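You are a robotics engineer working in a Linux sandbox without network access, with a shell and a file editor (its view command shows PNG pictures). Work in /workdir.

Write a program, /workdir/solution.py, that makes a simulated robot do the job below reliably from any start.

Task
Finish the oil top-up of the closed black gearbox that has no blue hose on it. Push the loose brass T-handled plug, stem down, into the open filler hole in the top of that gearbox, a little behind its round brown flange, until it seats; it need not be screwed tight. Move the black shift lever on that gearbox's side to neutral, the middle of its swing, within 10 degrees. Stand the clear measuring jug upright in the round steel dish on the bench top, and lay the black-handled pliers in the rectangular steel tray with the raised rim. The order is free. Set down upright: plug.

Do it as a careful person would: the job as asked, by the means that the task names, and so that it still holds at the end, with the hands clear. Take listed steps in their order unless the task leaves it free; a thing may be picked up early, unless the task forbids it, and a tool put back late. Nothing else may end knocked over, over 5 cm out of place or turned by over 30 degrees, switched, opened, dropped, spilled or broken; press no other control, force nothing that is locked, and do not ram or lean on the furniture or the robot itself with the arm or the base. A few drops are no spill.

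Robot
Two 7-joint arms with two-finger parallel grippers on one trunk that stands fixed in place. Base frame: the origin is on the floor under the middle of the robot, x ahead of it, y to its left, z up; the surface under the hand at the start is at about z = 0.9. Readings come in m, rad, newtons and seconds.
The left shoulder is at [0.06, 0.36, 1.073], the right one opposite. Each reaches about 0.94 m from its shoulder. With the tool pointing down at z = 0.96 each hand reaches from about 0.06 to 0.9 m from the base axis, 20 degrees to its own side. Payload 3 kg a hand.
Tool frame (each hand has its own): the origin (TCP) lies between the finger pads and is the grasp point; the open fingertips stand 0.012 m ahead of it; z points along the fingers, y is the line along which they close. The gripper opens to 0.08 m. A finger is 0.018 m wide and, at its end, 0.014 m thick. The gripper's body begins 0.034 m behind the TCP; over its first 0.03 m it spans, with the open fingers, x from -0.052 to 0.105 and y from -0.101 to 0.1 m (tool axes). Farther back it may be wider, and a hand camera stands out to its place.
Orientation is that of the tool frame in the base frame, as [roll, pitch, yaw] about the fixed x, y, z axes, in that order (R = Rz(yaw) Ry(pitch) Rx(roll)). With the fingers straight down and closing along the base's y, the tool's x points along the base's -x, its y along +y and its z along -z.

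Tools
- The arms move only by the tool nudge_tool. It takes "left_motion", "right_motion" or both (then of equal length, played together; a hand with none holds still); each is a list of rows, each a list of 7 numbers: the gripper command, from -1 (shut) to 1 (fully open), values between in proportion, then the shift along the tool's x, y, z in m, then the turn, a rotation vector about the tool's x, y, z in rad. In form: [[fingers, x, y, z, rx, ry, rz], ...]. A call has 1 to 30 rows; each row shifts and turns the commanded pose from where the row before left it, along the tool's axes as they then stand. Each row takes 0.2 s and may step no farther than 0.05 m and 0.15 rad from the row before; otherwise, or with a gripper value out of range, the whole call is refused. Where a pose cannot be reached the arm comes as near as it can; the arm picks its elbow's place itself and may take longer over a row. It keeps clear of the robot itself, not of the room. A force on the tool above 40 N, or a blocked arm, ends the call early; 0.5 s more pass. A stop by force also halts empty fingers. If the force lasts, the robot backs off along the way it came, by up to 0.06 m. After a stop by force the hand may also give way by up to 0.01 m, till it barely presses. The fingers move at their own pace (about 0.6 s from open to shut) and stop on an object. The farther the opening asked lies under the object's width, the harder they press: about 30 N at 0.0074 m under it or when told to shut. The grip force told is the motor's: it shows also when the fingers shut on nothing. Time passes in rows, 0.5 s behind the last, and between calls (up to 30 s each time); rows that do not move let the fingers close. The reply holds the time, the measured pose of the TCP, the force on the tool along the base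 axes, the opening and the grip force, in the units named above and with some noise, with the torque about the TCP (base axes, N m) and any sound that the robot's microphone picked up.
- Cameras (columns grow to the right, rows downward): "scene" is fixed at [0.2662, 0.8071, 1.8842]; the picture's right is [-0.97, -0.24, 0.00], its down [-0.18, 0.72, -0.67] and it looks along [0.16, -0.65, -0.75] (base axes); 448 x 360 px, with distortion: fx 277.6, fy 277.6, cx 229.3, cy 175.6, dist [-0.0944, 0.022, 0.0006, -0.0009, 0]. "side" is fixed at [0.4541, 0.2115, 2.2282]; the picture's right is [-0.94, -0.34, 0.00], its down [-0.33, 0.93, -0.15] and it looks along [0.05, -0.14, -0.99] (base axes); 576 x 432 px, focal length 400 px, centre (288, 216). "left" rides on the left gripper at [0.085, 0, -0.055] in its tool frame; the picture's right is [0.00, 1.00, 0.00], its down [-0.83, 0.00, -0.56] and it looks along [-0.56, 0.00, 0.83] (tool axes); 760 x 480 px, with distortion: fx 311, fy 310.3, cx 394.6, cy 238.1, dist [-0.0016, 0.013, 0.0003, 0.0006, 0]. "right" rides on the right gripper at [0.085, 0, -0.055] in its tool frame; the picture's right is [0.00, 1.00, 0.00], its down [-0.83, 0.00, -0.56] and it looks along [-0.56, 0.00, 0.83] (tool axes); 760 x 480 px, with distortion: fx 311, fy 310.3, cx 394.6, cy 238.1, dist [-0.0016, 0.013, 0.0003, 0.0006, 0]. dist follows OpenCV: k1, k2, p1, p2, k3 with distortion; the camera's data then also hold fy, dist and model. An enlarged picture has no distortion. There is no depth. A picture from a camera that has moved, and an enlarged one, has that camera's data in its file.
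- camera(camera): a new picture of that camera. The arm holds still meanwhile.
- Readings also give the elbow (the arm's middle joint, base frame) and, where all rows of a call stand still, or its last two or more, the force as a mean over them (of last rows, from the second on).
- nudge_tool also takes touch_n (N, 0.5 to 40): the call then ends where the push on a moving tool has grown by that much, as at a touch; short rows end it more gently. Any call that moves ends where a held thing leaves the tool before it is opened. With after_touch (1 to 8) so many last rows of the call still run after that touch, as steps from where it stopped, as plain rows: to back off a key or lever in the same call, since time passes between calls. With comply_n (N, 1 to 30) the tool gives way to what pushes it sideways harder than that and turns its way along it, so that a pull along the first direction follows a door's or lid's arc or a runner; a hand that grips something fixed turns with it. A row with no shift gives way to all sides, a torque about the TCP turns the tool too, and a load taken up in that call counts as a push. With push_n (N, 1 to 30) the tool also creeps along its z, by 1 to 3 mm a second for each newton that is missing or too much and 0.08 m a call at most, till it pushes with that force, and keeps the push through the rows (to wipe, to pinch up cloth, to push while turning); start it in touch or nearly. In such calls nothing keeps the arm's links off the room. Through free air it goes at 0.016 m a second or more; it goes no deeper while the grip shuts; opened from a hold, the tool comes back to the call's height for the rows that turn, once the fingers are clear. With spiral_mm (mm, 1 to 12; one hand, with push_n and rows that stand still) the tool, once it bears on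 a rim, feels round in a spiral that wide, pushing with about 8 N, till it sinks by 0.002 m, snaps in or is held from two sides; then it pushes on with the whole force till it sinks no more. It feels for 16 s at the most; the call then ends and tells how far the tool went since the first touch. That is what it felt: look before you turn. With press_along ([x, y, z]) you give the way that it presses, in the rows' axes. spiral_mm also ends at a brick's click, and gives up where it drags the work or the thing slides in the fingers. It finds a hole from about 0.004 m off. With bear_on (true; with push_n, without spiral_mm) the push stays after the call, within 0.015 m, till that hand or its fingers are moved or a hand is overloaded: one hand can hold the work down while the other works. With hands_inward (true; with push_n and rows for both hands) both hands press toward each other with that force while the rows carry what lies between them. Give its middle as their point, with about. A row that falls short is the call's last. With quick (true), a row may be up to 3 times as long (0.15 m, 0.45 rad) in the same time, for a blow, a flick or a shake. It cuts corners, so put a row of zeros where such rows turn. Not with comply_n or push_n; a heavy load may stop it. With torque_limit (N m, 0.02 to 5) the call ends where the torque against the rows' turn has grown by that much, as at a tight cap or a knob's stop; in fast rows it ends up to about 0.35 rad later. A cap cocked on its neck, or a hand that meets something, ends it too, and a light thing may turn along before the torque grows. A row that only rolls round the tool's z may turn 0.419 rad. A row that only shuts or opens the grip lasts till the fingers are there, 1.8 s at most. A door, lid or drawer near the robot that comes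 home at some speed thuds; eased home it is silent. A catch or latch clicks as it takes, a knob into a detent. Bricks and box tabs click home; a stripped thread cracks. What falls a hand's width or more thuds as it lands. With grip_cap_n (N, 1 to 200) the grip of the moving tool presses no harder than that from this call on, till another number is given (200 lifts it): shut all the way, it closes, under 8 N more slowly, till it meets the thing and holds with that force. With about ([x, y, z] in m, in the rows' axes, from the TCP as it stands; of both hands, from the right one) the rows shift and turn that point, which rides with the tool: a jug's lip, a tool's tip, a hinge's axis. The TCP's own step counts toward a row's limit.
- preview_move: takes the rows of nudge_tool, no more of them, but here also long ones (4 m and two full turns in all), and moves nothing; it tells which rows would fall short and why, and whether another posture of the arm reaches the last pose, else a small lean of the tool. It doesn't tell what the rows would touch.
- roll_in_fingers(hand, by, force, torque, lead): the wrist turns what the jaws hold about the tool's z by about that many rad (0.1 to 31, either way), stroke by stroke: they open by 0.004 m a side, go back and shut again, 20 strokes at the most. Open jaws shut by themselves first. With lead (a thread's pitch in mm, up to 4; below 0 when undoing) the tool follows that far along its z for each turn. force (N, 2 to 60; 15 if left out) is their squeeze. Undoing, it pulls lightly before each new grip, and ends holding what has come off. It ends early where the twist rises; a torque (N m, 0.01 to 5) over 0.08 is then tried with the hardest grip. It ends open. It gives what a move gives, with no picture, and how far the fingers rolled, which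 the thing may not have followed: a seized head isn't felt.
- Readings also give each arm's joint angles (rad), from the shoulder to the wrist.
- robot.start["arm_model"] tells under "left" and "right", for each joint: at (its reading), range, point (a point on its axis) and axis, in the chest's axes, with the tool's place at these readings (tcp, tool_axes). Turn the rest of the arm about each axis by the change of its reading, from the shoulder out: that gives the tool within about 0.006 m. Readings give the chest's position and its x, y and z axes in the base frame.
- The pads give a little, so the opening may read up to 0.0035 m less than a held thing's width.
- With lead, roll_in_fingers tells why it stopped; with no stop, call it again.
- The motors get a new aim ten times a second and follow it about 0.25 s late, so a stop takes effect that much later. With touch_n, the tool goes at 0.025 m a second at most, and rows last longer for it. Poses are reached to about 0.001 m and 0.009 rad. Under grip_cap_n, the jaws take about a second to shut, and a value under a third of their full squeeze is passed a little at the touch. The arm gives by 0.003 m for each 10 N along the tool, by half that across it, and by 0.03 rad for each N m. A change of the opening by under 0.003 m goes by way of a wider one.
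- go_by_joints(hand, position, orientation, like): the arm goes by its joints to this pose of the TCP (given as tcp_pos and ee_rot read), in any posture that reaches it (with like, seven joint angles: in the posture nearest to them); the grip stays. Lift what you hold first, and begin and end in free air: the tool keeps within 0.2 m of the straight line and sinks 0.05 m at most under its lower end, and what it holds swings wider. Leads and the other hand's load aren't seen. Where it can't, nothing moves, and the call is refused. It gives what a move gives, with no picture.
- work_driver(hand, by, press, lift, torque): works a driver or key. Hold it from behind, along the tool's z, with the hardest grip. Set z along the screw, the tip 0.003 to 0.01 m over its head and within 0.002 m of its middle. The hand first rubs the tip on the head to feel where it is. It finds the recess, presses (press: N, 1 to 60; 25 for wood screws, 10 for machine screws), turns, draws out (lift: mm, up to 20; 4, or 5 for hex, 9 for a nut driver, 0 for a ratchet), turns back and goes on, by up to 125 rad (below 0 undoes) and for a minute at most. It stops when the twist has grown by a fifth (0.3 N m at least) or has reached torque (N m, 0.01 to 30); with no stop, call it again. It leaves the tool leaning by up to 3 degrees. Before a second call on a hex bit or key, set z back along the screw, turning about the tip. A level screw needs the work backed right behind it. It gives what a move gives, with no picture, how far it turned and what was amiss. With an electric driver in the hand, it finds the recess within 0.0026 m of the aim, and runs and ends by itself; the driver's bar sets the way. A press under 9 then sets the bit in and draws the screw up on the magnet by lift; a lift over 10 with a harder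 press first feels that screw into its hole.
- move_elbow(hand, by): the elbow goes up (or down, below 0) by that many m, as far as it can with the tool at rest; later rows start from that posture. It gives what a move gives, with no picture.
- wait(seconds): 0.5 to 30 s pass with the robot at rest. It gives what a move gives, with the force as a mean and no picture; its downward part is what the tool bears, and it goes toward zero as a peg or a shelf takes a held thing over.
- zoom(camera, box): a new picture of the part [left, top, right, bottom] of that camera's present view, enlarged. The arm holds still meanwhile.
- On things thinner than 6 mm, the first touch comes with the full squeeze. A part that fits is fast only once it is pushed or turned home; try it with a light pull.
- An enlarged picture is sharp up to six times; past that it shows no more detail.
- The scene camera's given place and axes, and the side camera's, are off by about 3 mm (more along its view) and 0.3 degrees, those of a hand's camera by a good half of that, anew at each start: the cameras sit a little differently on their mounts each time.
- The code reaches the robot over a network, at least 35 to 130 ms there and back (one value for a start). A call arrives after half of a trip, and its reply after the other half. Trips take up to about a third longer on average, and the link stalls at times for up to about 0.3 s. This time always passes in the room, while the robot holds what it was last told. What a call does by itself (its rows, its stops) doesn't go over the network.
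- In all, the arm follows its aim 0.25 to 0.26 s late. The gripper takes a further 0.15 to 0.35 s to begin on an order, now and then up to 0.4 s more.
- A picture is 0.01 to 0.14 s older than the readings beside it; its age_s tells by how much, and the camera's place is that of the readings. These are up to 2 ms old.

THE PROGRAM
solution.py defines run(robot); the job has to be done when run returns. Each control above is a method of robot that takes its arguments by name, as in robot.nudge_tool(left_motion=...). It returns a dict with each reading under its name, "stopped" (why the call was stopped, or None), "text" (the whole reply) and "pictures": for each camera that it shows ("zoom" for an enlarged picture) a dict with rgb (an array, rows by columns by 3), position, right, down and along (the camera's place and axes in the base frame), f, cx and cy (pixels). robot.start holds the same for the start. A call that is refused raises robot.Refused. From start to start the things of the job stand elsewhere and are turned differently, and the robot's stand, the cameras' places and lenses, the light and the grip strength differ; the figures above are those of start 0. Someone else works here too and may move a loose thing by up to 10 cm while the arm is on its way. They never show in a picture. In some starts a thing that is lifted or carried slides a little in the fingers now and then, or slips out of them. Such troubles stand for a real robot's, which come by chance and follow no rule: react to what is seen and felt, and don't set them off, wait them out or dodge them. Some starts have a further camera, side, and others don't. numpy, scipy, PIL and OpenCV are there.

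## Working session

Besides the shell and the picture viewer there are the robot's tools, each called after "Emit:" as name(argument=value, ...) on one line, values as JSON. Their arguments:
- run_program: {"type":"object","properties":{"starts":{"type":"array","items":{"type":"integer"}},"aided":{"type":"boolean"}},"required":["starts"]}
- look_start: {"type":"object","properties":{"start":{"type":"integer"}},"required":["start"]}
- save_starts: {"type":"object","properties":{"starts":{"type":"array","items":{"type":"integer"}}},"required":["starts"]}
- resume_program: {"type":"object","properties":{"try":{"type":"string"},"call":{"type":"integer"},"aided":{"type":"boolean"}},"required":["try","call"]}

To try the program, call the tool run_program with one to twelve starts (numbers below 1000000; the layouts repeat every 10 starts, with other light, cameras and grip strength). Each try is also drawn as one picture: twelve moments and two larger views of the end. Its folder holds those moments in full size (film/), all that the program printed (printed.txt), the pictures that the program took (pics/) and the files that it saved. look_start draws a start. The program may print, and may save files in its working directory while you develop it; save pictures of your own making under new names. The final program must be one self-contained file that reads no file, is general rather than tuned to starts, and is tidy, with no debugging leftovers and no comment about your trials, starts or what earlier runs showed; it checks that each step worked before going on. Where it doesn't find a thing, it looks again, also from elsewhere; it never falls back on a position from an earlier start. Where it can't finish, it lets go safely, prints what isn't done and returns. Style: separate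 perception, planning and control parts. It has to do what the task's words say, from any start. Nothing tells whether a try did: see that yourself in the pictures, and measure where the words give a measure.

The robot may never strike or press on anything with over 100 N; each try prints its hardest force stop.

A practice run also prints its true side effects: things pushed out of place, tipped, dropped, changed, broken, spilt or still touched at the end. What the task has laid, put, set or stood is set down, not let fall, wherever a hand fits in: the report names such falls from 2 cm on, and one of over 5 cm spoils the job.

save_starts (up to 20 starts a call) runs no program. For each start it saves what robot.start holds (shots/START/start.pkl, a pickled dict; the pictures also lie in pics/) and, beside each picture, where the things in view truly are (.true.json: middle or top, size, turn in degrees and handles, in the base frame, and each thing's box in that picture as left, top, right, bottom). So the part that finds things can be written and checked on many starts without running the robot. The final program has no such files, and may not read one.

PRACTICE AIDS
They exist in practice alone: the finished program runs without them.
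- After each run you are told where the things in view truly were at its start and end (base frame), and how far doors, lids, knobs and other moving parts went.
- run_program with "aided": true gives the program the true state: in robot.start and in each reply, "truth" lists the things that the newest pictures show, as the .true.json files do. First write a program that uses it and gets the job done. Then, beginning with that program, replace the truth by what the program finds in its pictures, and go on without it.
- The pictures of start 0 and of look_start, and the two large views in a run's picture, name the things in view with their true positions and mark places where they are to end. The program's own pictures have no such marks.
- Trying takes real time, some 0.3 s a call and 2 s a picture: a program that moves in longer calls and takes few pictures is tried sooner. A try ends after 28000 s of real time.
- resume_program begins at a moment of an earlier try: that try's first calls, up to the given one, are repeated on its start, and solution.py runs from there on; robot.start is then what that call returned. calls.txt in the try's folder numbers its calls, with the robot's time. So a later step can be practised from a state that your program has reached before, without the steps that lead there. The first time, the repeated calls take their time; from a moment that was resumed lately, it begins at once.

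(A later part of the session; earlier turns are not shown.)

Emit:
run_program(starts=[142,143,144,145,146,147,148,149,150,151,157,167])

```text
start 142: the program ran to its end; ended at 200 s after 129 calls; force stops 0; side effects: none; picture: runs/046_start142/film.png
truly, at the start (base frame, m): oil filler plug middle [0.44, 0.2, 0.918], turned -90.0 degrees; bolted gearbox middle [0.686, 0.08, 1.065], turned 90.0 degrees; bolted shift lever middle [0.615, -0.018, 1.171], turned to 31.9 degrees (shut -32.0, open 32.0); measuring jug middle [0.35, -0.194, 0.972], turned -8.0 degrees; parts dish top [0.672, -0.245, 0.914], turned 101.0 degrees; circlip pliers middle [0.572, 0.419, 0.905], turned -90.0 degrees; drying tray top [0.373, 0.48, 0.901], turned -7.0 degrees; bolted output coupling middle [0.52, 0.06, 1.112], turned to 0.0 degrees (shut 0.0, open 360.0)
truly, at the end (base frame, m): oil filler plug middle [0.617, 0.096, 1.208], turned -88.0 degrees; bolted gearbox middle [0.686, 0.08, 1.065], turned 90.0 degrees; bolted shift lever middle [0.611, -0.018, 1.172], turned to -0.0 degrees (shut -32.0, open 32.0); measuring jug middle [0.657, -0.254, 0.986], turned -134.0 degrees; parts dish top [0.672, -0.245, 0.914], turned 101.0 degrees; circlip pliers middle [0.371, 0.496, 0.909], turned 0.0 degrees; drying tray top [0.373, 0.48, 0.901], turned -7.0 degrees; outer mounting bolt middle [0.7, 0.283, 1.149], turned to 0.0 degrees (shut 0.0, open 9474.0); bolt shank middle [0.7, 0.256, 1.149], slid to 0.0 (shut 0.0, open 0.042); gauge needle middle [0.68, -0.51, 1.032], turned to 26.9 degrees (shut 0.0, open 270.0); heater dial middle [0.505, -0.568, 0.936], turned to 0.0 degrees (shut 0.0, open 90.0); steel tongs middle [0.415, -0.436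, 0.908], turned -90.0 degrees; pliers handle middle [0.352, 0.466, 0.91], turned to -0.0 degrees (shut 0.0, open 14.0); drying tray middle [0.373, 0.48, 0.909], turned -7.0 degrees
truly, parts that move: bolted shift lever turns from -32 (shut) to 32 (open) degrees: 31.9 at the start, -0.2 to 31.9 on the way, -0 at the end; bolted output coupling turns from 0 (shut) to 360 (open) degrees: 0 at the start, 0 to 0 on the way, 0 at the end; outer mounting bolt turns from 0 (shut) to 9474 (open) degrees: 0 at the start, 0 to 0 on the way, 0 at the end; bolt shank slides from 0 (shut) to 42 (open) mm: 0 at the start, 0 to 0 on the way, 0 at the end; inner mounting bolt turns from 0 (shut) to 14283 (open) degrees: 0 at the start, 0 to 0 on the way, 0 at the end; bolt shank slides from 0 (shut) to 63 (open) mm: 0 at the start, 0 to 0 on the way, 0 at the end; pliers handle turns from 0 (shut) to 14 (open) degrees: -0 at the start, -0 to -0 on the way, -0 at the end; bolted input shaft turns from 0 (shut) to 360 (open) degrees: 0 at the start, 0 to 0 on the way, 0 at the end

start 143: the program ran to its end; ended at 233 s after 152 calls; force stops 0; side effects: none; picture: runs/046_start143/film.png
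truly, at the start (base frame, m): oil filler plug middle [0.44, 0.0, 0.918], turned -90.0 degrees; bolted gearbox middle [0.686, -0.12, 1.065], turned 90.0 degrees; bolted shift lever middle [0.615, -0.217, 1.171], turned to 31.9 degrees (shut -32.0, open 32.0); measuring jug middle [0.372, -0.318, 0.972], turned 71.0 degrees; parts dish top [0.623, -0.459, 0.914], turned -153.0 degrees; circlip pliers middle [0.571, 0.219, 0.905], turned -90.0 degrees; drying tray top [0.42, 0.194, 0.901], turned -83.0 degrees; outer mounting bolt middle [0.7, 0.083, 1.149], turned to 0.0 degrees (shut 0.0, open 9474.0); bolt shank middle [0.7, 0.057, 1.149], slid to 0.0 (shut 0.0, open 0.042); inner mounting bolt middle [0.7, -0.307, 1.148], turned to 0.0 degrees (shut 0.0, open 14283.0); bolt shank middle [0.7, -0.27, 1.148], slid to 0.0 (shut 0.0, open 0.063); bolted output coupling middle [0.52, -0.14, 1.112], turned to 0.0 degrees (shut 0.0, open 360.0); clutch spring middle [0.862, 0.147, 1.189], turned -82.0 degrees; clutch spring middle [0.849, 0.237, 1.195], turned -82.0 degrees; clutch spring middle [0.865, 0.125, 1.165], turned -82.0 degrees; clutch spring middle [0.846, 0.263, 1.174], turned -82.0 degrees
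truly, at the end (base frame, m): oil filler plug middle [0.617, -0.104, 1.208], turned -89.0 degrees; bolted gearbox middle [0.686, -0.12, 1.065], turned 90.0 degrees; bolted shift lever middle [0.611, -0.217, 1.172], turned to -0.0 degrees (shut -32.0, open 32.0); measuring jug middle [0.614, -0.451, 0.986], turned 134.0 degrees; parts dish top [0.623, -0.459, 0.914], turned -153.0 degrees; circlip pliers middle [0.433, 0.2, 0.909], turned -76.0 degrees; drying tray top [0.42, 0.194, 0.901], turned -83.0 degrees; inner mounting bolt middle [0.7, -0.307, 1.148], turned to 0.0 degrees (shut 0.0, open 14283.0); bolt shank middle [0.7, -0.27, 1.148], slid to 0.0 (shut 0.0, open 0.063); bolted output coupling middle [0.52, -0.14, 1.112], turned to 0.0 degrees (shut 0.0, open 360.0)
truly, parts that move: bolted shift lever turns from -32 (shut) to 32 (open) degrees: 31.9 at the start, -0.3 to 31.9 on the way, -0 at the end; outer mounting bolt turns from 0 (shut) to 9474 (open) degrees: 0 at the start, 0 to 0 on the way, 0 at the end; bolt shank slides from 0 (shut) to 42 (open) mm: 0 at the start, 0 to 0 on the way, 0 at the end; inner mounting bolt turns from 0 (shut) to 14283 (open) degrees: 0 at the start, 0 to 0 on the way, 0 at the end; bolt shank slides from 0 (shut) to 63 (open) mm: 0 at the start, 0 to 0 on the way, 0 at the end; bolted output coupling turns from 0 (shut) to 360 (open) degrees: 0 at the start, 0 to 0 on the way, 0 at the end; bolted input shaft turns from 0 (shut) to 360 (open) degrees: 0 at the start, 0 to 0 on the way, 0 at the end; spanners drawer slides from 0 (shut) to 400 (open) mm: 0 at the start, 0 to 0 on the way, 0 at the end
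pliers: stopped in row 5 (left hand): the held thing left the tool; the commanded pose is now the measured one

start 144: the program ran to its end; ended at 179 s after 123 calls; force stops 0; side effects: none; picture: runs/046_start144/film.png
truly, at the start (base frame, m): oil filler plug middle [0.39, 0.15, 0.918], turned -90.0 degrees; bolted gearbox middle [0.636, 0.03, 1.065], turned 90.0 degrees; bolted shift lever middle [0.565, -0.067, 1.171], turned to 31.9 degrees (shut -32.0, open 32.0); measuring jug middle [0.291, -0.18, 0.972], turned -3.0 degrees; parts dish top [0.549, -0.299, 0.914], turned 85.0 degrees; circlip pliers middle [0.521, 0.369, 0.905], turned -90.0 degrees; drying tray top [0.347, 0.283, 0.901], turned -176.0 degrees; inner mounting bolt middle [0.65, -0.157, 1.148], turned to 0.0 degrees (shut 0.0, open 14283.0); bolt shank middle [0.65, -0.12, 1.148], slid to 0.0 (shut 0.0, open 0.063); bolted output coupling middle [0.47, 0.01, 1.112], turned to 0.0 degrees (shut 0.0, open 360.0); bolt shank middle [0.65, 0.207, 1.149], slid to 0.0 (shut 0.0, open 0.042); outer mounting bolt middle [0.65, 0.233, 1.149], turned to 0.0 degrees (shut 0.0, open 9474.0)
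truly, at the end (base frame, m): oil filler plug middle [0.567, 0.046, 1.208], turned -92.0 degrees; bolted gearbox middle [0.636, 0.03, 1.065], turned 90.0 degrees; bolted shift lever middle [0.561, -0.067, 1.172], turned to -0.0 degrees (shut -32.0, open 32.0); measuring jug middle [0.535, -0.286, 0.986], turned 138.0 degrees; parts dish top [0.549, -0.299, 0.914], turned 85.0 degrees; circlip pliers middle [0.351, 0.267, 0.909], turned -168.0 degrees; drying tray top [0.347, 0.283, 0.901], turned -176.0 degrees; outer mounting bolt middle [0.65, 0.233, 1.149], turned to 0.0 degrees (shut 0.0, open 9474.0); gauge needle middle [0.63, -0.56, 1.032], turned to 26.9 degrees (shut 0.0, open 270.0); bolt shank middle [0.65, 0.207, 1.149], slid to 0.0 (shut 0.0, open 0.042); clutch spring middle [0.796, 0.413, 1.174], turned -82.0 degrees; clutch spring middle [0.794, 0.426, 1.15], turned -82.0 degrees; inner mounting bolt middle [0.65, -0.157, 1.148], turned to 0.0 degrees (shut 0.0, open 14283.0); steel tongs middle [0.366, -0.486, 0.908], turned -90.0 degrees; heater dial middle [0.455, -0.618, 0.936], turned to 0.0 degrees (shut 0.0, open 90.0); clutch spring middle [0.794, 0.428, 1.092], turned -82.0 degrees
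truly, parts that move: bolted shift lever turns from -32 (shut) to 32 (open) degrees: 31.9 at the start, -0.1 to 31.9 on the way, -0 at the end; inner mounting bolt turns from 0 (shut) to 14283 (open) degrees: 0 at the start, 0 to 0 on the way, 0 at the end; bolt shank slides from 0 (shut) to 63 (open) mm: 0 at the start, 0 to 0 on the way, 0 at the end; bolted output coupling turns from 0 (shut) to 360 (open) degrees: 0 at the start, 0 to 0 on the way, 0 at the end; bolt shank slides from 0 (shut) to 42 (open) mm: 0 at the start, 0 to 0 on the way, 0 at the end; outer mounting bolt turns from 0 (shut) to 9474 (open) degrees: 0 at the start, 0 to 0 on the way, 0 at the end; pliers handle turns from 0 (shut) to 14 (open) degrees: -0 at the start, -0 to 0.4 on the way, -0 at the end; bolted input shaft turns from 0 (shut) to 360 (open) degrees: 0 at the start, 0 to 0 on the way, 0 at the end

start 145: the program ran to its end; ended at 192 s after 132 calls; force stops 0; side effects: none; picture: runs/046_start145/film.png
truly, at the start (base frame, m): oil filler plug middle [0.44, 0.2, 0.918], turned -90.0 degrees; bolted gearbox middle [0.686, 0.08, 1.065], turned 90.0 degrees; bolted shift lever middle [0.615, -0.018, 1.171], turned to 31.9 degrees (shut -32.0, open 32.0); measuring jug middle [0.44, -0.122, 0.972], turned 98.0 degrees; parts dish top [0.665, -0.194, 0.914], turned -163.0 degrees; circlip pliers middle [0.572, 0.419, 0.905], turned -90.0 degrees; drying tray top [0.41, 0.505, 0.901], turned 96.0 degrees; bolted output coupling middle [0.52, 0.06, 1.112], turned to 0.0 degrees (shut 0.0, open 360.0); outer mounting bolt middle [0.7, 0.283, 1.149], turned to 0.0 degrees (shut 0.0, open 9474.0); bolt shank middle [0.7, 0.256, 1.149], slid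 to 0.0 (shut 0.0, open 0.042)
truly, at the end (base frame, m): oil filler plug middle [0.617, 0.096, 1.208], turned -90.0 degrees; bolted gearbox middle [0.686, 0.08, 1.065], turned 90.0 degrees; bolted shift lever middle [0.611, -0.018, 1.172], turned to -0.0 degrees (shut -32.0, open 32.0); measuring jug middle [0.654, -0.183, 0.986], turned 135.0 degrees; parts dish top [0.665, -0.194, 0.914], turned -163.0 degrees; circlip pliers middle [0.427, 0.512, 0.909], turned -77.0 degrees; drying tray top [0.41, 0.505, 0.901], turned 96.0 degrees; outer mounting bolt middle [0.7, 0.283, 1.149], turned to 0.0 degrees (shut 0.0, open 9474.0); bolt shank middle [0.7, 0.256, 1.149], slid to 0.0 (shut 0.0, open 0.042); gauge needle middle [0.68, -0.51, 1.032], turned to 26.9 degrees (shut 0.0, open 270.0); heater dial middle [0.505, -0.568, 0.936], turned to 0.0 degrees (shut 0.0, open 90.0); steel tongs middle [0.415, -0.436, 0.908], turned -90.0 degrees; pliers handle middle [0.393, 0.523, 0.91], turned to -0.0 degrees (shut 0.0, open 14.0); drying tray middle [0.41, 0.505, 0.909], turned 96.0 degrees
truly, parts that move: bolted shift lever turns from -32 (shut) to 32 (open) degrees: 31.9 at the start, -0.1 to 31.9 on the way, -0 at the end; bolted output coupling turns from 0 (shut) to 360 (open) degrees: 0 at the start, 0 to 0 on the way, 0 at the end; outer mounting bolt turns from 0 (shut) to 9474 (open) degrees: 0 at the start, 0 to 0 on the way, 0 at the end; bolt shank slides from 0 (shut) to 42 (open) mm: 0 at the start, 0 to 0 on the way, 0 at the end; inner mounting bolt turns from 0 (shut) to 14283 (open) degrees: 0 at the start, 0 to 0 on the way, 0 at the end; bolt shank slides from 0 (shut) to 63 (open) mm: 0 at the start, 0 to 0 on the way, 0 at the end; pliers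 handle turns from 0 (shut) to 14 (open) degrees: -0 at the start, -0 to -0 on the way, -0 at the end; bolted input shaft turns from 0 (shut) to 360 (open) degrees: 0 at the start, 0 to 0 on the way, 0 at the end

start 146: the program ran to its end; ended at 178 s after 128 calls; force stops 0; side effects: none; picture: runs/046_start146/film.png
truly, at the start (base frame, m): oil filler plug middle [0.39, 0.15, 0.918], turned -90.0 degrees; bolted gearbox middle [0.636, 0.03, 1.065], turned 90.0 degrees; bolted shift lever middle [0.565, -0.068, 1.171], turned to 31.9 degrees (shut -32.0, open 32.0); measuring jug middle [0.338, -0.207, 0.972], turned -91.0 degrees; parts dish top [0.53, -0.348, 0.914], turned 157.0 degrees; circlip pliers middle [0.522, 0.369, 0.905], turned -90.0 degrees; drying tray top [0.345, 0.454, 0.901], turned 89.0 degrees; outer mounting bolt middle [0.65, 0.233, 1.149], turned to 0.0 degrees (shut 0.0, open 9474.0); bolt shank middle [0.65, 0.207, 1.149], slid to 0.0 (shut 0.0, open 0.042); bolted output coupling middle [0.47, 0.01, 1.112], turned to 0.0 degrees (shut 0.0, open 360.0); clutch spring middle [0.812, 0.297, 1.189], turned -82.0 degrees; clutch spring middle [0.8, 0.387, 1.195], turned -82.0 degrees; clutch spring middle [0.815, 0.275, 1.165], turned -82.0 degrees; clutch spring middle [0.796, 0.413, 1.174], turned -82.0 degrees; clutch spring middle [0.817, 0.265, 1.142], turned -82.0 degrees; clutch spring middle [0.794, 0.426, 1.15], turned -82.0 degrees
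truly, at the end (base frame, m): oil filler plug middle [0.567, 0.046, 1.208], turned -88.0 degrees; bolted gearbox middle [0.636, 0.03, 1.065], turned 90.0 degrees; bolted shift lever middle [0.561, -0.068, 1.172], turned to 0.0 degrees (shut -32.0, open 32.0); measuring jug middle [0.518, -0.359, 0.986], turned -138.0 degrees; parts dish top [0.53, -0.348, 0.914], turned 157.0 degrees; circlip pliers middle [0.388, 0.456, 0.909], turned -84.0 degrees; drying tray top [0.345, 0.454, 0.901], turned 89.0 degrees; outer mounting bolt middle [0.65, 0.233, 1.149], turned to 0.0 degrees (shut 0.0, open 9474.0); gauge needle middle [0.63, -0.56, 1.032], turned to 26.9 degrees (shut 0.0, open 270.0); bolt shank middle [0.65, 0.207, 1.149], slid to 0.0 (shut 0.0, open 0.042); clutch spring middle [0.796, 0.413, 1.174], turned -82.0 degrees; clutch spring middle [0.794, 0.426, 1.15], turned -82.0 degrees; inner mounting bolt middle [0.65, -0.157, 1.148], turned to 0.0 degrees (shut 0.0, open 14283.0); steel tongs middle [0.365, -0.486, 0.908], turned -90.0 degrees; pliers handle middle [0.356, 0.472, 0.91], turned to -0.0 degrees (shut 0.0, open 14.0); heater dial middle [0.455, -0.618, 0.936], turned to 0.0 degrees (shut 0.0, open 90.0)
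truly, parts that move: bolted shift lever turns from -32 (shut) to 32 (open) degrees: 31.9 at the start, 0 to 31.9 on the way, 0 at the end; outer mounting bolt turns from 0 (shut) to 9474 (open) degrees: 0 at the start, 0 to 0 on the way, 0 at the end; bolt shank slides from 0 (shut) to 42 (open) mm: 0 at the start, 0 to 0 on the way, 0 at the end; bolted output coupling turns from 0 (shut) to 360 (open) degrees: 0 at the start, 0 to 0 on the way, 0 at the end; inner mounting bolt turns from 0 (shut) to 14283 (open) degrees: 0 at the start, 0 to 0 on the way, 0 at the end; bolt shank slides from 0 (shut) to 63 (open) mm: 0 at the start, 0 to 0 on the way, 0 at the end; pliers handle turns from 0 (shut) to 14 (open) degrees: -0 at the start, -0 to -0 on the way, -0 at the end; bolted input shaft turns from 0 (shut) to 360 (open) degrees: 0 at the start, 0 to 0 on the way, 0 at the end

start 147: the program ran to its end; ended at 659 s after 433 calls; force stops 0; side effects: oil jug tipped; oil jug is still touched; picture: runs/046_start147/film.png
truly, at the start (base frame, m): oil filler plug middle [0.44, 0.0, 0.918], turned -90.0 degrees; bolted gearbox middle [0.686, -0.12, 1.065], turned 90.0 degrees; bolted shift lever middle [0.615, -0.218, 1.171], turned to 31.9 degrees (shut -32.0, open 32.0); measuring jug middle [0.444, -0.181, 0.972], turned -77.0 degrees; parts dish top [0.651, -0.411, 0.914], turned 127.0 degrees; circlip pliers middle [0.572, 0.219, 0.905], turned -90.0 degrees; drying tray top [0.383, 0.43, 0.901], turned 116.0 degrees; bolted output coupling middle [0.52, -0.14, 1.112], turned to 0.0 degrees (shut 0.0, open 360.0); bolt shank middle [0.7, -0.27, 1.148], slid to 0.0 (shut 0.0, open 0.063); inner mounting bolt middle [0.7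, -0.307, 1.148], turned to 0.0 degrees (shut 0.0, open 14283.0)
truly, at the end (base frame, m): oil filler plug middle [0.617, -0.104, 1.208], turned -88.0 degrees; bolted gearbox middle [0.686, -0.12, 1.065], turned 90.0 degrees; bolted shift lever middle [0.611, -0.218, 1.172], turned to -0.0 degrees (shut -32.0, open 32.0); measuring jug middle [0.209, -0.126, 0.803], turned -98.0 degrees; parts dish top [0.651, -0.411, 0.914], turned 127.0 degrees; circlip pliers middle [0.386, 0.444, 0.909], turned -57.0 degrees; drying tray top [0.383, 0.43, 0.901], turned 116.0 degrees; inner mounting bolt middle [0.7, -0.307, 1.148], turned to 0.0 degrees (shut 0.0, open 14283.0); bolt shank middle [0.7, -0.27, 1.148], slid to 0.0 (shut 0.0, open 0.063); bolted output coupling middle [0.52, -0.14, 1.112], turned to 0.0 degrees (shut 0.0, open 360.0); pliers handle middle [0.351, 0.443, 0.91], turned to 0.3 degrees (shut 0.0, open 14.0); drying tray middle [0.383, 0.43, 0.909], turned 116.0 degrees
truly, parts that move: bolted shift lever turns from -32 (shut) to 32 (open) degrees: 31.9 at the start, -0.5 to 31.9 on the way, -0 at the end; bolted output coupling turns from 0 (shut) to 360 (open) degrees: 0 at the start, 0 to 0 on the way, 0 at the end; bolt shank slides from 0 (shut) to 63 (open) mm: 0 at the start, 0 to 0 on the way, 0 at the end; inner mounting bolt turns from 0 (shut) to 14283 (open) degrees: 0 at the start, 0 to 0 on the way, 0 at the end; bolt shank slides from 0 (shut) to 42 (open) mm: 0 at the start, 0 to 0 on the way, 0 at the end; outer mounting bolt turns from 0 (shut) to 9474 (open) degrees: 0 at the start, 0 to 0 on the way, 0 at the end; bolted input shaft turns from 0 (shut) to 360 (open) degrees: 0 at the start, 0 to 0 on the way, 0 at the end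; spanners drawer slides from 0 (shut) to 400 (open) mm: 0 at the start, 0 to 0 on the way, 0 at the end
jug: stopped in row 4 (right hand): the held thing left the tool; the commanded pose is now the measured one
jug: no jug where expected
jug: no jug found
jug: no jug where expected
jug: no jug where expected
jug: no jug where expected
jug: no jug found
jug: no jug found
pliers: stopped in row 9 (left hand): the held thing left the tool; the commanded pose is now the measured one
Not done: the jug does not stand in the dish

start 148: the program ran to its end; ended at 184 s after 133 calls; force stops 0; side effects: none; picture: runs/046_start148/film.png
truly, at the start (base frame, m): oil filler plug middle [0.39, 0.2, 0.918], turned -90.0 degrees; bolted gearbox middle [0.636, 0.08, 1.065], turned 90.0 degrees; bolted shift lever middle [0.565, -0.018, 1.171], turned to 31.9 degrees (shut -32.0, open 32.0); measuring jug middle [0.318, -0.184, 0.972], turned 169.0 degrees; parts dish top [0.622, -0.226, 0.914], turned 16.0 degrees; circlip pliers middle [0.522, 0.419, 0.905], turned -90.0 degrees; drying tray top [0.318, 0.469, 0.901], turned 172.0 degrees; bolted output coupling middle [0.47, 0.06, 1.112], turned to 0.0 degrees (shut 0.0, open 360.0); bolt shank middle [0.65, -0.07, 1.148], slid to 0.0 (shut 0.0, open 0.063); inner mounting bolt middle [0.65, -0.107, 1.148], turned to 0.0 degrees (shut 0.0, open 14283.0); bolt shank middle [0.65, 0.257, 1.149], slid to 0.0 (shut 0.0, open 0.042); outer mounting bolt middle [0.65, 0.283, 1.149], turned to 0.0 degrees (shut 0.0, open 9474.0)
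truly, at the end (base frame, m): oil filler plug middle [0.567, 0.096, 1.208], turned -89.0 degrees; bolted gearbox middle [0.636, 0.08, 1.065], turned 90.0 degrees; bolted shift lever middle [0.561, -0.018, 1.172], turned to -0.0 degrees (shut -32.0, open 32.0); measuring jug middle [0.609, -0.225, 0.986], turned 171.0 degrees; parts dish top [0.622, -0.226, 0.914], turned 16.0 degrees; circlip pliers middle [0.324, 0.484, 0.909], turned 179.0 degrees; drying tray top [0.318, 0.469, 0.901], turned 172.0 degrees; outer mounting bolt middle [0.65, 0.283, 1.149], turned to 0.0 degrees (shut 0.0, open 9474.0); bolt shank middle [0.65, 0.257, 1.149], slid to 0.0 (shut 0.0, open 0.042); gauge needle middle [0.63, -0.51, 1.032], turned to 26.9 degrees (shut 0.0, open 270.0); heater dial middle [0.455, -0.568, 0.936], turned to 0.0 degrees (shut 0.0, open 90.0); clutch spring middle [0.796, 0.463, 1.174], turned -82.0 degrees; clutch spring middle [0.794, 0.476, 1.15], turned -82.0 degrees; steel tongs middle [0.365, -0.436, 0.908], turned -90.0 degrees; pliers handle middle [0.343, 0.514, 0.91], turned to -0.0 degrees (shut 0.0, open 14.0); drying tray middle [0.318, 0.469, 0.909], turned 172.0 degrees
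truly, parts that move: bolted shift lever turns from -32 (shut) to 32 (open) degrees: 31.9 at the start, -0.1 to 31.9 on the way, -0 at the end; bolted output coupling turns from 0 (shut) to 360 (open) degrees: 0 at the start, 0 to 0 on the way, 0 at the end; bolt shank slides from 0 (shut) to 63 (open) mm: 0 at the start, 0 to 0 on the way, 0 at the end; inner mounting bolt turns from 0 (shut) to 14283 (open) degrees: 0 at the start, 0 to 0 on the way, 0 at the end; bolt shank slides from 0 (shut) to 42 (open) mm: 0 at the start, 0 to 0 on the way, 0 at the end; outer mounting bolt turns from 0 (shut) to 9474 (open) degrees: 0 at the start, 0 to 0 on the way, 0 at the end; bolted input shaft turns from 0 (shut) to 360 (open) degrees: 0 at the start, 0 to 0 on the way, 0 at the end; pliers handle turns from 0 (shut) to 14 (open) degrees: -0 at the start, -0 to -0 on the way, -0 at the end

start 149: the program ran to its end; ended at 225 s after 154 calls; force stops 0; side effects: none; picture: runs/046_start149/film.png
truly, at the start (base frame, m): oil filler plug middle [0.44, 0.2, 0.918], turned -90.0 degrees; bolted gearbox middle [0.686, 0.08, 1.065], turned 90.0 degrees; bolted shift lever middle [0.615, -0.018, 1.171], turned to 31.9 degrees (shut -32.0, open 32.0); measuring jug middle [0.386, -0.092, 0.972], turned 137.0 degrees; parts dish top [0.6, -0.23, 0.914], turned -80.0 degrees; circlip pliers middle [0.572, 0.419, 0.905], turned -90.0 degrees; drying tray top [0.38, 0.454, 0.901], turned 28.0 degrees; bolted output coupling middle [0.52, 0.06, 1.112], turned to 0.0 degrees (shut 0.0, open 360.0)
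truly, at the end (base frame, m): oil filler plug middle [0.617, 0.096, 1.208], turned -88.0 degrees; bolted gearbox middle [0.686, 0.08, 1.065], turned 90.0 degrees; bolted shift lever middle [0.611, -0.018, 1.172], turned to -0.0 degrees (shut -32.0, open 32.0); measuring jug middle [0.587, -0.225, 0.986], turned 141.0 degrees; parts dish top [0.6, -0.23, 0.914], turned -80.0 degrees; circlip pliers middle [0.369, 0.467, 0.909], turned 35.0 degrees; drying tray top [0.38, 0.454, 0.901], turned 28.0 degrees; outer mounting bolt middle [0.7, 0.283, 1.149], turned to 0.0 degrees (shut 0.0, open 9474.0); bolt shank middle [0.7, 0.256, 1.149], slid to 0.0 (shut 0.0, open 0.042); gauge needle middle [0.68, -0.51, 1.032], turned to 26.9 degrees (shut 0.0, open 270.0); heater dial middle [0.505, -0.568, 0.936], turned to 0.0 degrees (shut 0.0, open 90.0); steel tongs middle [0.415, -0.436, 0.908], turned -90.0 degrees; pliers handle middle [0.371, 0.432, 0.91], turned to -0.0 degrees (shut 0.0, open 14.0); drying tray middle [0.38, 0.454, 0.909], turned 28.0 degrees
truly, parts that move: bolted shift lever turns from -32 (shut) to 32 (open) degrees: 31.9 at the start, -0.3 to 31.9 on the way, -0 at the end; bolted output coupling turns from 0 (shut) to 360 (open) degrees: 0 at the start, 0 to 0 on the way, 0 at the end; outer mounting bolt turns from 0 (shut) to 9474 (open) degrees: 0 at the start, 0 to 0 on the way, 0 at the end; bolt shank slides from 0 (shut) to 42 (open) mm: 0 at the start, 0 to 0 on the way, 0 at the end; inner mounting bolt turns from 0 (shut) to 14283 (open) degrees: 0 at the start, 0 to 0 on the way, 0 at the end; bolt shank slides from 0 (shut) to 63 (open) mm: 0 at the start, 0 to 0 on the way, 0 at the end; pliers handle turns from 0 (shut) to 14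 (open) degrees: -0 at the start, -0 to -0 on the way, -0 at the end; bolted input shaft turns from 0 (shut) to 360 (open) degrees: 0 at the start, 0 to 0 on the way, 0 at the end
pliers: the pliers slipped out of the fingers

start 150: the program ran to its end; ended at 189 s after 142 calls; force stops 0; side effects: none; picture: runs/046_start150/film.png
truly, at the start (base frame, m): oil filler plug middle [0.44, 0.15, 0.918], turned -90.0 degrees; bolted gearbox middle [0.686, 0.03, 1.065], turned 90.0 degrees; bolted shift lever middle [0.615, -0.068, 1.171], turned to 31.9 degrees (shut -32.0, open 32.0); measuring jug middle [0.402, -0.18, 0.972], turned -129.0 degrees; parts dish top [0.611, -0.368, 0.914], turned -177.0 degrees; circlip pliers middle [0.572, 0.369, 0.905], turned -90.0 degrees; drying tray top [0.4, 0.416, 0.901], turned 94.0 degrees; outer mounting bolt middle [0.7, 0.233, 1.149], turned to 0.0 degrees (shut 0.0, open 9474.0); bolt shank middle [0.7, 0.206, 1.149], slid to 0.0 (shut 0.0, open 0.042); bolted output coupling middle [0.52, 0.01, 1.112], turned to 0.0 degrees (shut 0.0, open 360.0)
truly, at the end (base frame, m): oil filler plug middle [0.617, 0.046, 1.208], turned -88.0 degrees; bolted gearbox middle [0.686, 0.03, 1.065], turned 90.0 degrees; bolted shift lever middle [0.611, -0.068, 1.172], turned to -0.0 degrees (shut -32.0, open 32.0); measuring jug middle [0.599, -0.372, 0.986], turned -135.0 degrees; parts dish top [0.611, -0.368, 0.914], turned -177.0 degrees; circlip pliers middle [0.416, 0.419, 0.909], turned -78.0 degrees; drying tray top [0.4, 0.416, 0.901], turned 94.0 degrees; outer mounting bolt middle [0.7, 0.233, 1.149], turned to 0.0 degrees (shut 0.0, open 9474.0); gauge needle middle [0.68, -0.56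, 1.032], turned to 26.9 degrees (shut 0.0, open 270.0); bolt shank middle [0.7, 0.206, 1.149], slid to 0.0 (shut 0.0, open 0.042); steel tongs middle [0.415, -0.486, 0.908], turned -90.0 degrees; pliers handle middle [0.383, 0.432, 0.91], turned to -0.0 degrees (shut 0.0, open 14.0); drying tray middle [0.4, 0.416, 0.909], turned 94.0 degrees; heater dial middle [0.505, -0.618, 0.936], turned to 0.0 degrees (shut 0.0, open 90.0); inner mounting bolt middle [0.7, -0.157, 1.148], turned to 0.0 degrees (shut 0.0, open 14283.0)
truly, parts that move: bolted shift lever turns from -32 (shut) to 32 (open) degrees: 31.9 at the start, -0.3 to 31.9 on the way, -0 at the end; outer mounting bolt turns from 0 (shut) to 9474 (open) degrees: 0 at the start, 0 to 0 on the way, 0 at the end; bolt shank slides from 0 (shut) to 42 (open) mm: 0 at the start, 0 to 0 on the way, 0 at the end; bolted output coupling turns from 0 (shut) to 360 (open) degrees: 0 at the start, 0 to 0 on the way, 0 at the end; inner mounting bolt turns from 0 (shut) to 14283 (open) degrees: 0 at the start, 0 to 0 on the way, 0 at the end; bolt shank slides from 0 (shut) to 63 (open) mm: 0 at the start, 0 to 0 on the way, 0 at the end; pliers handle turns from 0 (shut) to 14 (open) degrees: -0 at the start, -0 to -0 on the way, -0 at the end; bolted input shaft turns from 0 (shut) to 360 (open) degrees: 0 at the start, 0 to 0 on the way, 0 at the end

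start 151: the program ran to its end; ended at 184 s after 139 calls; force stops 0; side effects: none; picture: runs/046_start151/film.png
truly, at the start (base frame, m): oil filler plug middle [0.39, 0.1, 0.918], turned -90.0 degrees; bolted gearbox middle [0.636, -0.02, 1.065], turned 90.0 degrees; bolted shift lever middle [0.565, -0.117, 1.171], turned to 31.9 degrees (shut -32.0, open 32.0); measuring jug middle [0.27, -0.122, 0.972], turned -90.0 degrees; parts dish top [0.62, -0.314, 0.914], turned -57.0 degrees; circlip pliers middle [0.521, 0.319, 0.905], turned -90.0 degrees; drying tray top [0.336, 0.28, 0.901], turned 15.0 degrees; outer mounting bolt middle [0.65, 0.183, 1.149], turned to 0.0 degrees (shut 0.0, open 9474.0); bolt shank middle [0.65, 0.157, 1.149], slid to 0.0 (shut 0.0, open 0.042); bolted output coupling middle [0.47, -0.04, 1.112], turned to 0.0 degrees (shut 0.0, open 360.0); clutch spring middle [0.812, 0.247, 1.189], turned -82.0 degrees; clutch spring middle [0.799, 0.337, 1.195], turned -82.0 degrees; clutch spring middle [0.815, 0.225, 1.165], turned -82.0 degrees; clutch spring middle [0.796, 0.363, 1.174], turned -82.0 degrees; clutch spring middle [0.817, 0.215, 1.142], turned -82.0 degrees; clutch spring middle [0.794, 0.376, 1.15], turned -82.0 degrees
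truly, at the end (base frame, m): oil filler plug middle [0.567, -0.004, 1.208], turned -88.0 degrees; bolted gearbox middle [0.636, -0.02, 1.065], turned 90.0 degrees; bolted shift lever middle [0.561, -0.117, 1.172], turned to -0.0 degrees (shut -32.0, open 32.0); measuring jug middle [0.607, -0.323, 0.986], turned -137.0 degrees; parts dish top [0.62, -0.314, 0.914], turned -57.0 degrees; circlip pliers middle [0.341, 0.262, 0.909], turned -158.0 degrees; drying tray top [0.336, 0.28, 0.901], turned 15.0 degrees; inner mounting bolt middle [0.65, -0.207, 1.148], turned to 0.0 degrees (shut 0.0, open 14283.0); gauge needle middle [0.63, -0.61, 1.032], turned to 26.9 degrees (shut 0.0, open 270.0); outer mounting bolt middle [0.65, 0.183, 1.149], turned to 0.0 degrees (shut 0.0, open 9474.0); bolt shank middle [0.65, -0.17, 1.148], slid to 0.0 (shut 0.0, open 0.063); clutch spring middle [0.796, 0.363, 1.174], turned -82.0 degrees; bolt shank middle [0.65, 0.157, 1.149], slid to 0.0 (shut 0.0, open 0.042); clutch spring middle [0.794, 0.376, 1.15], turned -82.0 degrees; hosed input shaft middle [0.782, 0.568, 1.13], turned to -0.0 degrees (shut 0.0, open 360.0); steel tongs middle [0.366, -0.536, 0.908], turned -90.0 degrees
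truly, parts that move: bolted shift lever turns from -32 (shut) to 32 (open) degrees: 31.9 at the start, -0.1 to 31.9 on the way, -0 at the end; outer mounting bolt turns from 0 (shut) to 9474 (open) degrees: 0 at the start, 0 to 0 on the way, 0 at the end; bolt shank slides from 0 (shut) to 42 (open) mm: 0 at the start, 0 to 0 on the way, 0 at the end; bolted output coupling turns from 0 (shut) to 360 (open) degrees: 0 at the start, 0 to 0 on the way, 0 at the end; inner mounting bolt turns from 0 (shut) to 14283 (open) degrees: 0 at the start, 0 to 0 on the way, 0 at the end; bolt shank slides from 0 (shut) to 63 (open) mm: 0 at the start, 0 to 0 on the way, 0 at the end; bolted input shaft turns from 0 (shut) to 360 (open) degrees: 0 at the start, 0 to 0 on the way, 0 at the end; hosed input shaft turns from 0 (shut) to 360 (open) degrees: -0 at the start, -0 to -0 on the way, -0 at the end

start 157: the program ran to its end; ended at 250 s after 174 calls; force stops 0; side effects: none; picture: runs/046_start157/film.png
truly, at the start (base frame, m): oil filler plug middle [0.44, 0.0, 0.918], turned -90.0 degrees; bolted gearbox middle [0.686, -0.12, 1.065], turned 90.0 degrees; bolted shift lever middle [0.615, -0.218, 1.171], turned to 31.9 degrees (shut -32.0, open 32.0); measuring jug middle [0.444, -0.181, 0.972], turned -77.0 degrees; parts dish top [0.651, -0.411, 0.914], turned 127.0 degrees; circlip pliers middle [0.572, 0.219, 0.905], turned -90.0 degrees; drying tray top [0.383, 0.43, 0.901], turned 116.0 degrees; bolted output coupling middle [0.52, -0.14, 1.112], turned to 0.0 degrees (shut 0.0, open 360.0); bolt shank middle [0.7, -0.27, 1.148], slid to 0.0 (shut 0.0, open 0.063); inner mounting bolt middle [0.7, -0.307, 1.148], turned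 to 0.0 degrees (shut 0.0, open 14283.0); outer mounting bolt middle [0.7, 0.083, 1.149], turned to 0.0 degrees (shut 0.0, open 9474.0); bolt shank middle [0.7, 0.056, 1.149], slid to 0.0 (shut 0.0, open 0.042)
truly, at the end (base frame, m): oil filler plug middle [0.617, -0.104, 1.208], turned 0.0 degrees; bolted gearbox middle [0.686, -0.12, 1.065], turned 90.0 degrees; bolted shift lever middle [0.611, -0.218, 1.172], turned to 0.0 degrees (shut -32.0, open 32.0); measuring jug middle [0.644, -0.419, 0.986], turned -134.0 degrees; parts dish top [0.651, -0.411, 0.914], turned 127.0 degrees; circlip pliers middle [0.395, 0.434, 0.909], turned -58.0 degrees; drying tray top [0.383, 0.43, 0.901], turned 116.0 degrees; inner mounting bolt middle [0.7, -0.307, 1.148], turned to 0.0 degrees (shut 0.0, open 14283.0); bolt shank middle [0.7, -0.27, 1.148], slid to 0.0 (shut 0.0, open 0.063); bolted output coupling middle [0.52, -0.14, 1.112], turned to 0.0 degrees (shut 0.0, open 360.0); pliers handle middle [0.36, 0.434, 0.91], turned to -0.0 degrees (shut 0.0, open 14.0); drying tray middle [0.383, 0.43, 0.909], turned 116.0 degrees
truly, parts that move: bolted shift lever turns from -32 (shut) to 32 (open) degrees: 31.9 at the start, 0 to 31.9 on the way, 0 at the end; bolted output coupling turns from 0 (shut) to 360 (open) degrees: 0 at the start, 0 to 0 on the way, 0 at the end; bolt shank slides from 0 (shut) to 63 (open) mm: 0 at the start, 0 to 0 on the way, 0 at the end; inner mounting bolt turns from 0 (shut) to 14283 (open) degrees: 0 at the start, 0 to 0 on the way, 0 at the end; outer mounting bolt turns from 0 (shut) to 9474 (open) degrees: 0 at the start, 0 to 0 on the way, 0 at the end; bolt shank slides from 0 (shut) to 42 (open) mm: 0 at the start, 0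 to 0 on the way, 0 at the end; bolted input shaft turns from 0 (shut) to 360 (open) degrees: 0 at the start, 0 to 0 on the way, 0 at the end; spanners drawer slides from 0 (shut) to 400 (open) mm: 0 at the start, 0 to 0 on the way, 0 at the end
plug: stopped in row 9 (right hand): the held thing left the tool; the commanded pose is now the measured one

start 167: the program ran to its end; ended at 792 s after 499 calls; force stops 0; side effects: oil jug tipped; oil jug is still touched; picture: runs/046_start167/film.png
truly, at the start (base frame, m): oil filler plug middle [0.44, 0.0, 0.918], turned -90.0 degrees; bolted gearbox middle [0.686, -0.12, 1.065], turned 90.0 degrees; bolted shift lever middle [0.615, -0.217, 1.171], turned to 31.9 degrees (shut -32.0, open 32.0); measuring jug middle [0.444, -0.181, 0.972], turned -77.0 degrees; parts dish top [0.651, -0.411, 0.914], turned 127.0 degrees; circlip pliers middle [0.571, 0.219, 0.905], turned -90.0 degrees; drying tray top [0.383, 0.43, 0.901], turned 116.0 degrees; bolted output coupling middle [0.52, -0.14, 1.112], turned to 0.0 degrees (shut 0.0, open 360.0); outer mounting bolt middle [0.7, 0.083, 1.149], turned to 0.0 degrees (shut 0.0, open 9474.0); bolt shank middle [0.7, 0.057, 1.149], slid to 0.0 (shut 0.0, open 0.042)
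truly, at the end (base frame, m): oil filler plug middle [0.617, -0.104, 1.208], turned 1.0 degrees; bolted gearbox middle [0.686, -0.12, 1.065], turned 90.0 degrees; bolted shift lever middle [0.611, -0.217, 1.172], turned to -0.0 degrees (shut -32.0, open 32.0); measuring jug middle [0.212, -0.189, 0.791], turned -82.0 degrees; parts dish top [0.651, -0.411, 0.914], turned 127.0 degrees; circlip pliers middle [0.392, 0.438, 0.909], turned -58.0 degrees; drying tray top [0.383, 0.43, 0.901], turned 116.0 degrees; inner mounting bolt middle [0.7, -0.307, 1.148], turned to 0.0 degrees (shut 0.0, open 14283.0); bolt shank middle [0.7, -0.27, 1.148], slid to 0.0 (shut 0.0, open 0.063); bolted output coupling middle [0.52, -0.14, 1.112], turned to 0.0 degrees (shut 0.0, open 360.0); pliers handle middle [0.357, 0.438, 0.91], turned to -0.0 degrees (shut 0.0, open 14.0); drying tray middle [0.383, 0.43, 0.909], turned 116.0 degrees
truly, parts that move: bolted shift lever turns from -32 (shut) to 32 (open) degrees: 31.9 at the start, -0 to 31.9 on the way, -0 at the end; bolted output coupling turns from 0 (shut) to 360 (open) degrees: 0 at the start, 0 to 0 on the way, 0 at the end; outer mounting bolt turns from 0 (shut) to 9474 (open) degrees: 0 at the start, 0 to 0 on the way, 0 at the end; bolt shank slides from 0 (shut) to 42 (open) mm: 0 at the start, 0 to 0 on the way, 0 at the end; bolt shank slides from 0 (shut) to 63 (open) mm: 0 at the start, 0 to 0 on the way, 0 at the end; inner mounting bolt turns from 0 (shut) to 14283 (open) degrees: 0 at the start, 0 to 0 on the way, 0 at the end; bolted input shaft turns from 0 (shut) to 360 (open) degrees: 0 at the start, 0 to 0 on the way, 0 at the end; spanners drawer slides from 0 (shut) to 400 (open) mm: 0 at the start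, 0 to 0 on the way, -0 at the end
jug: stopped in row 7 (right hand): the held thing left the tool; the commanded pose is now the measured one
jug: no jug where expected
jug: no jug where expected
jug: no jug where expected
jug: no jug where expected
jug: no jug where expected
jug: no jug where expected
jug: no jug where expected
plug: the plug slipped out of the fingers
plug: stopped in row 10 (right hand): the held thing left the tool; the commanded pose is now the measured one
Not done: the jug does not stand in the dish
```

View /workdir/runs/046_start147/film.png

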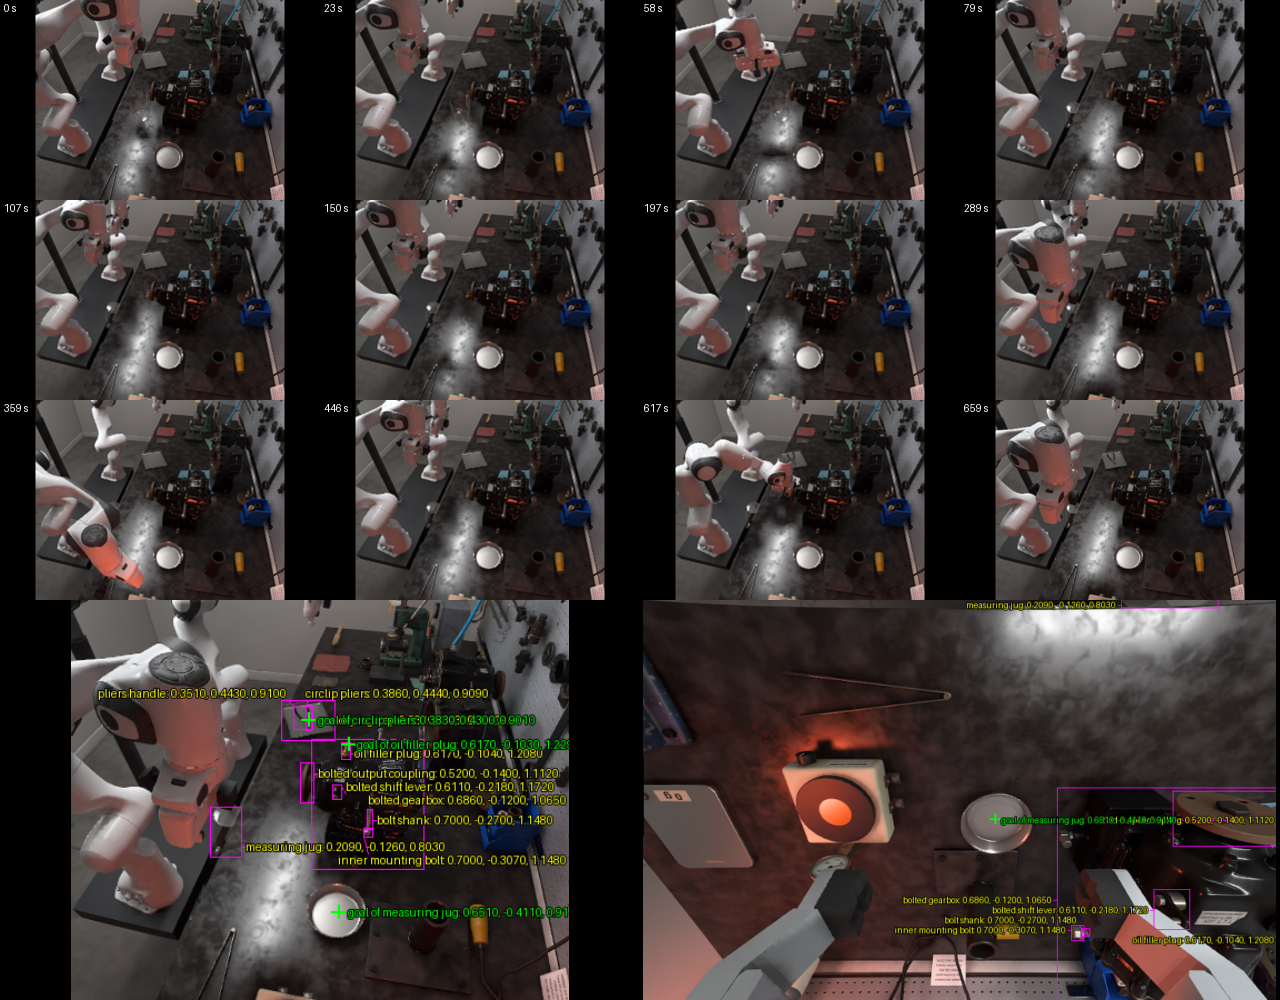

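```bash
cd /workdir; for s in 147 167; do sed -n 26,62p runs/046_start$s/calls.txt | tr '\n' ';'; echo; ls runs/046_start$s/pics | grep png | sed -n 14,36p | tr '\n' ' '; echo; done; cat dev/drop.py dev/drop2.py; cat runs/021_start5[0-3]/printed.txt | head -40
```

```text
26 37.1 s nudge_tool;27 40.5 s nudge_tool;28 40.6 s zoom;29 42.1 s nudge_tool;30 42.9 s nudge_tool;31 44.9 s nudge_tool;32 47.2 s nudge_tool;33 48.6 s nudge_tool;34 50.5 s nudge_tool;35 52.5 s nudge_tool;36 53.7 s nudge_tool;37 54.6 s nudge_tool;38 54.7 s zoom;39 55.4 s preview_move;40 57.5 s nudge_tool;41 58.9 s nudge_tool;42 59.0 s camera;43 61.3 s nudge_tool;44 61.4 s camera;45 62.7 s nudge_tool;46 66.5 s nudge_tool;47 66.6 s camera;48 68.0 s nudge_tool;49 69.6 s nudge_tool;50 69.7 s preview_move;51 70.9 s nudge_tool;52 72.2 s nudge_tool;53 73.4 s nudge_tool;54 76.0 s nudge_tool;55 79.3 s nudge_tool;56 80.9 s nudge_tool;57 82.7 s nudge_tool;58 82.7 s camera;59 82.8 s camera;60 87.8 s zoom;61 88.4 s zoom;62 89.0 s zoom;
015_zoom.png 016_zoom.png 017_zoom.png 019_zoom.png 023_left.png 024_right.png 025_zoom.png 029_left.png 030_right.png 031_zoom.png 035_zoom.png 047_zoom.png 052_right.png 054_right.png 058_right.png 072_left.png 073_right.png 074_zoom.png 076_zoom.png 077_zoom.png 078_zoom.png 079_zoom.png 080_zoom.png 
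26 42.0 s nudge_tool;27 43.3 s nudge_tool;28 44.3 s nudge_tool;29 44.4 s zoom;30 45.1 s preview_move;31 47.2 s nudge_tool;32 48.6 s nudge_tool;33 48.8 s camera;34 51.2 s nudge_tool;35 51.4 s camera;36 52.6 s nudge_tool;37 56.2 s nudge_tool;38 56.4 s camera;39 58.1 s nudge_tool;40 59.8 s nudge_tool;41 59.9 s preview_move;42 61.2 s nudge_tool;43 63.2 s nudge_tool;44 64.4 s nudge_tool;45 67.0 s nudge_tool;46 70.3 s nudge_tool;47 71.7 s nudge_tool;48 73.6 s nudge_tool;49 73.7 s camera;50 73.8 s camera;51 79.0 s zoom;52 79.7 s zoom;53 80.4 s zoom;54 81.2 s zoom;55 81.9 s zoom;56 82.6 s zoom;57 84.8 s nudge_tool;58 87.2 s nudge_tool;59 87.4 s camera;60 87.5 s camera;61 93.5 s zoom;62 94.2 s zoom;
015_zoom.png 016_zoom.png 017_zoom.png 018_zoom.png 020_zoom.png 024_zoom.png 036_zoom.png 041_right.png 043_right.png 047_right.png 060_left.png 061_right.png 062_zoom.png 064_zoom.png 065_zoom.png 066_zoom.png 067_zoom.png 068_zoom.png 072_left.png 073_right.png 074_zoom.png 076_zoom.png 077_zoom.png 

# dev: forced drops along the carry, to practise recovery
_D = dict(thing='plug', drops=3, far=(0.02, 0.55))
ATTEMPTS = 10
_rng = np.random.default_rng()
_mv = Arm.move
_TN = {'plug': 'oil filler plug', 'jug': 'measuring jug', 'pliers': 'circlip pliers'}
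def _move(s, goal, *a, **k):
    j = _S['job']; L = j.load
    if L and L.arm is s and L.name == _D['thing'] and _D['drops'] and L.plan.grip.widest < 0.02:
        if _D.get('load') is not L: _D['load'] = L; _D['left'] = _rng.uniform(*_D['far'])
        d = gap(s.aim, goal)[0]
        if d > _D['left'] or 'touch_n' in k:
            if 'touch_n' not in k:
                P = between(s.hand, s.aim, goal, 0.005, 0.05); _mv(s, P[min(len(P) - 1, int(len(P) * _D['left'] / d))], *a)
            _D['drops'] -= 1; s.set_fingers(0.014); s.stay(3); s.set_fingers(0)
            _log('DROP at', s.pose[:3, 3]); _D['report'] = True
            j.check_hold()
        _D['left'] -= d
    return _mv(s, goal, *a, **k)
Arm.move = _move
_nd = Job.need
def _need(s, *a):
    try: _nd(s, *a)
    finally:
        if _D.pop('report', 0):
            t = _T.get(_TN[_D['thing']], {}); P = s.world.get(_D['thing'])
            _log('LIES', t.get('centre'), t.get('tilt'), t.get('yaw'), 'seen', None if P is None else (middle_of(_D['thing'], P).round(3), round(np.degrees(tilt_of(P)))), 'hole', s.world['gearbox'][:2, 3].round(3))
Job.need = _need
def _run(robot):
    job = Job(robot); th = _D['thing']
    _print('done', job.attempt(th, job.seat_plug if th == 'plug' else partial(job.move_into, th)))
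    if th != 'plug': _print('stayed', job.has_stayed(th))
    for arm in job.arms.values(): job.go_to_lookout(arm)

# dev: forced drops along the carry, in the whole flow, to practise recovery
_D = dict(jug=[1, (0.03, 0.36)], pliers=[1, (0.03, 0.3)], plug=[2, (0.02, 0.36)])
_rng = np.random.default_rng()
_mv = Arm.move
_TN = {'plug': 'oil filler plug', 'jug': 'measuring jug', 'pliers': 'circlip pliers'}
def _move(s, goal, *a, **k):
    j = _S['job']; L = j.load
    if L and L.arm is s and _D[L.name][0] and L.plan.grip.widest < 0.02:
        if _D.get('load') is not L: _D['load'] = L; _D['left'] = _rng.uniform(*_D[L.name][1])
        d = gap(s.aim, goal)[0]
        if d > _D['left'] and 'touch_n' not in k:
            P = between(s.hand, s.aim, goal, 0.005, 0.05); _mv(s, P[min(len(P) - 1, int(len(P) * _D['left'] / d))], *a)
            _D[L.name][0] -= 1; s.set_fingers(s.opening + 0.004); s.stay(3); s.set_fingers(0)
            _log('DROP', L.name, 'at', s.pose[:3, 3]); _D['report'] = L.name
            j.check_hold()
        _D['left'] -= d
    return _mv(s, goal, *a, **k)
Arm.move = _move
_nd = Job.need
def _need(s, *a):
    try: _nd(s, *a)
    finally:
        th = _D.pop('report', 0)
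        if th:
            t = _T.get(_TN[th], {}); P = s.world.get(th)
            _log('LIES', t.get('centre'), t.get('tilt'), t.get('yaw'), 'seen', None if P is None else (middle_of(th, P).round(3), round(np.degrees(tilt_of(P)))))
Job.need = _need
jug: the jug slipped out of the fingers
pliers: the pliers slipped out of the fingers
plug: the plug slipped out of the fingers
plug: the plug slipped out of the fingers
plug: no plug found
plug: no plug found
plug: no plug found
plug: no plug found
Not done: the plug is not seated in the filler hole
jug: the jug slipped out of the fingers
jug: no jug where expected
jug: no jug where expected
jug: no jug found
jug: no jug found
jug: no jug found
pliers: the pliers slipped out of the fingers
plug: the plug slipped out of the fingers
plug: the plug slipped out of the fingers
plug: the fingers did not close on the plug
plug: stopped in row 5 (right hand): the held thing left the tool; the commanded pose is now the measured one
Not done: the jug does not stand in the dish
jug: the jug slipped out of the fingers
pliers: the pliers slipped out of the fingers
plug: the plug slipped out of the fingers
plug: stopped in row 7 (left hand): the held thing left the tool; the commanded pose is now the measured one
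plug: the plug slipped out of the fingers
plug: stopped in row 5 (left hand): the held thing left the tool; the commanded pose is now the measured one
jug: the jug slipped out of the fingers
jug: no jug where expected
jug: no jug where expected
jug: no jug where expected
jug: no jug found
jug: no jug found
pliers: the pliers slipped out of the fingers
pliers: no pliers found
pliers: no pliers where expected
pliers: the hand met something on its way to the pliers
plug: the plug slipped out of the fingers
plug: the plug slipped out of the fingers
plug: the fingers did not close on the plug
```

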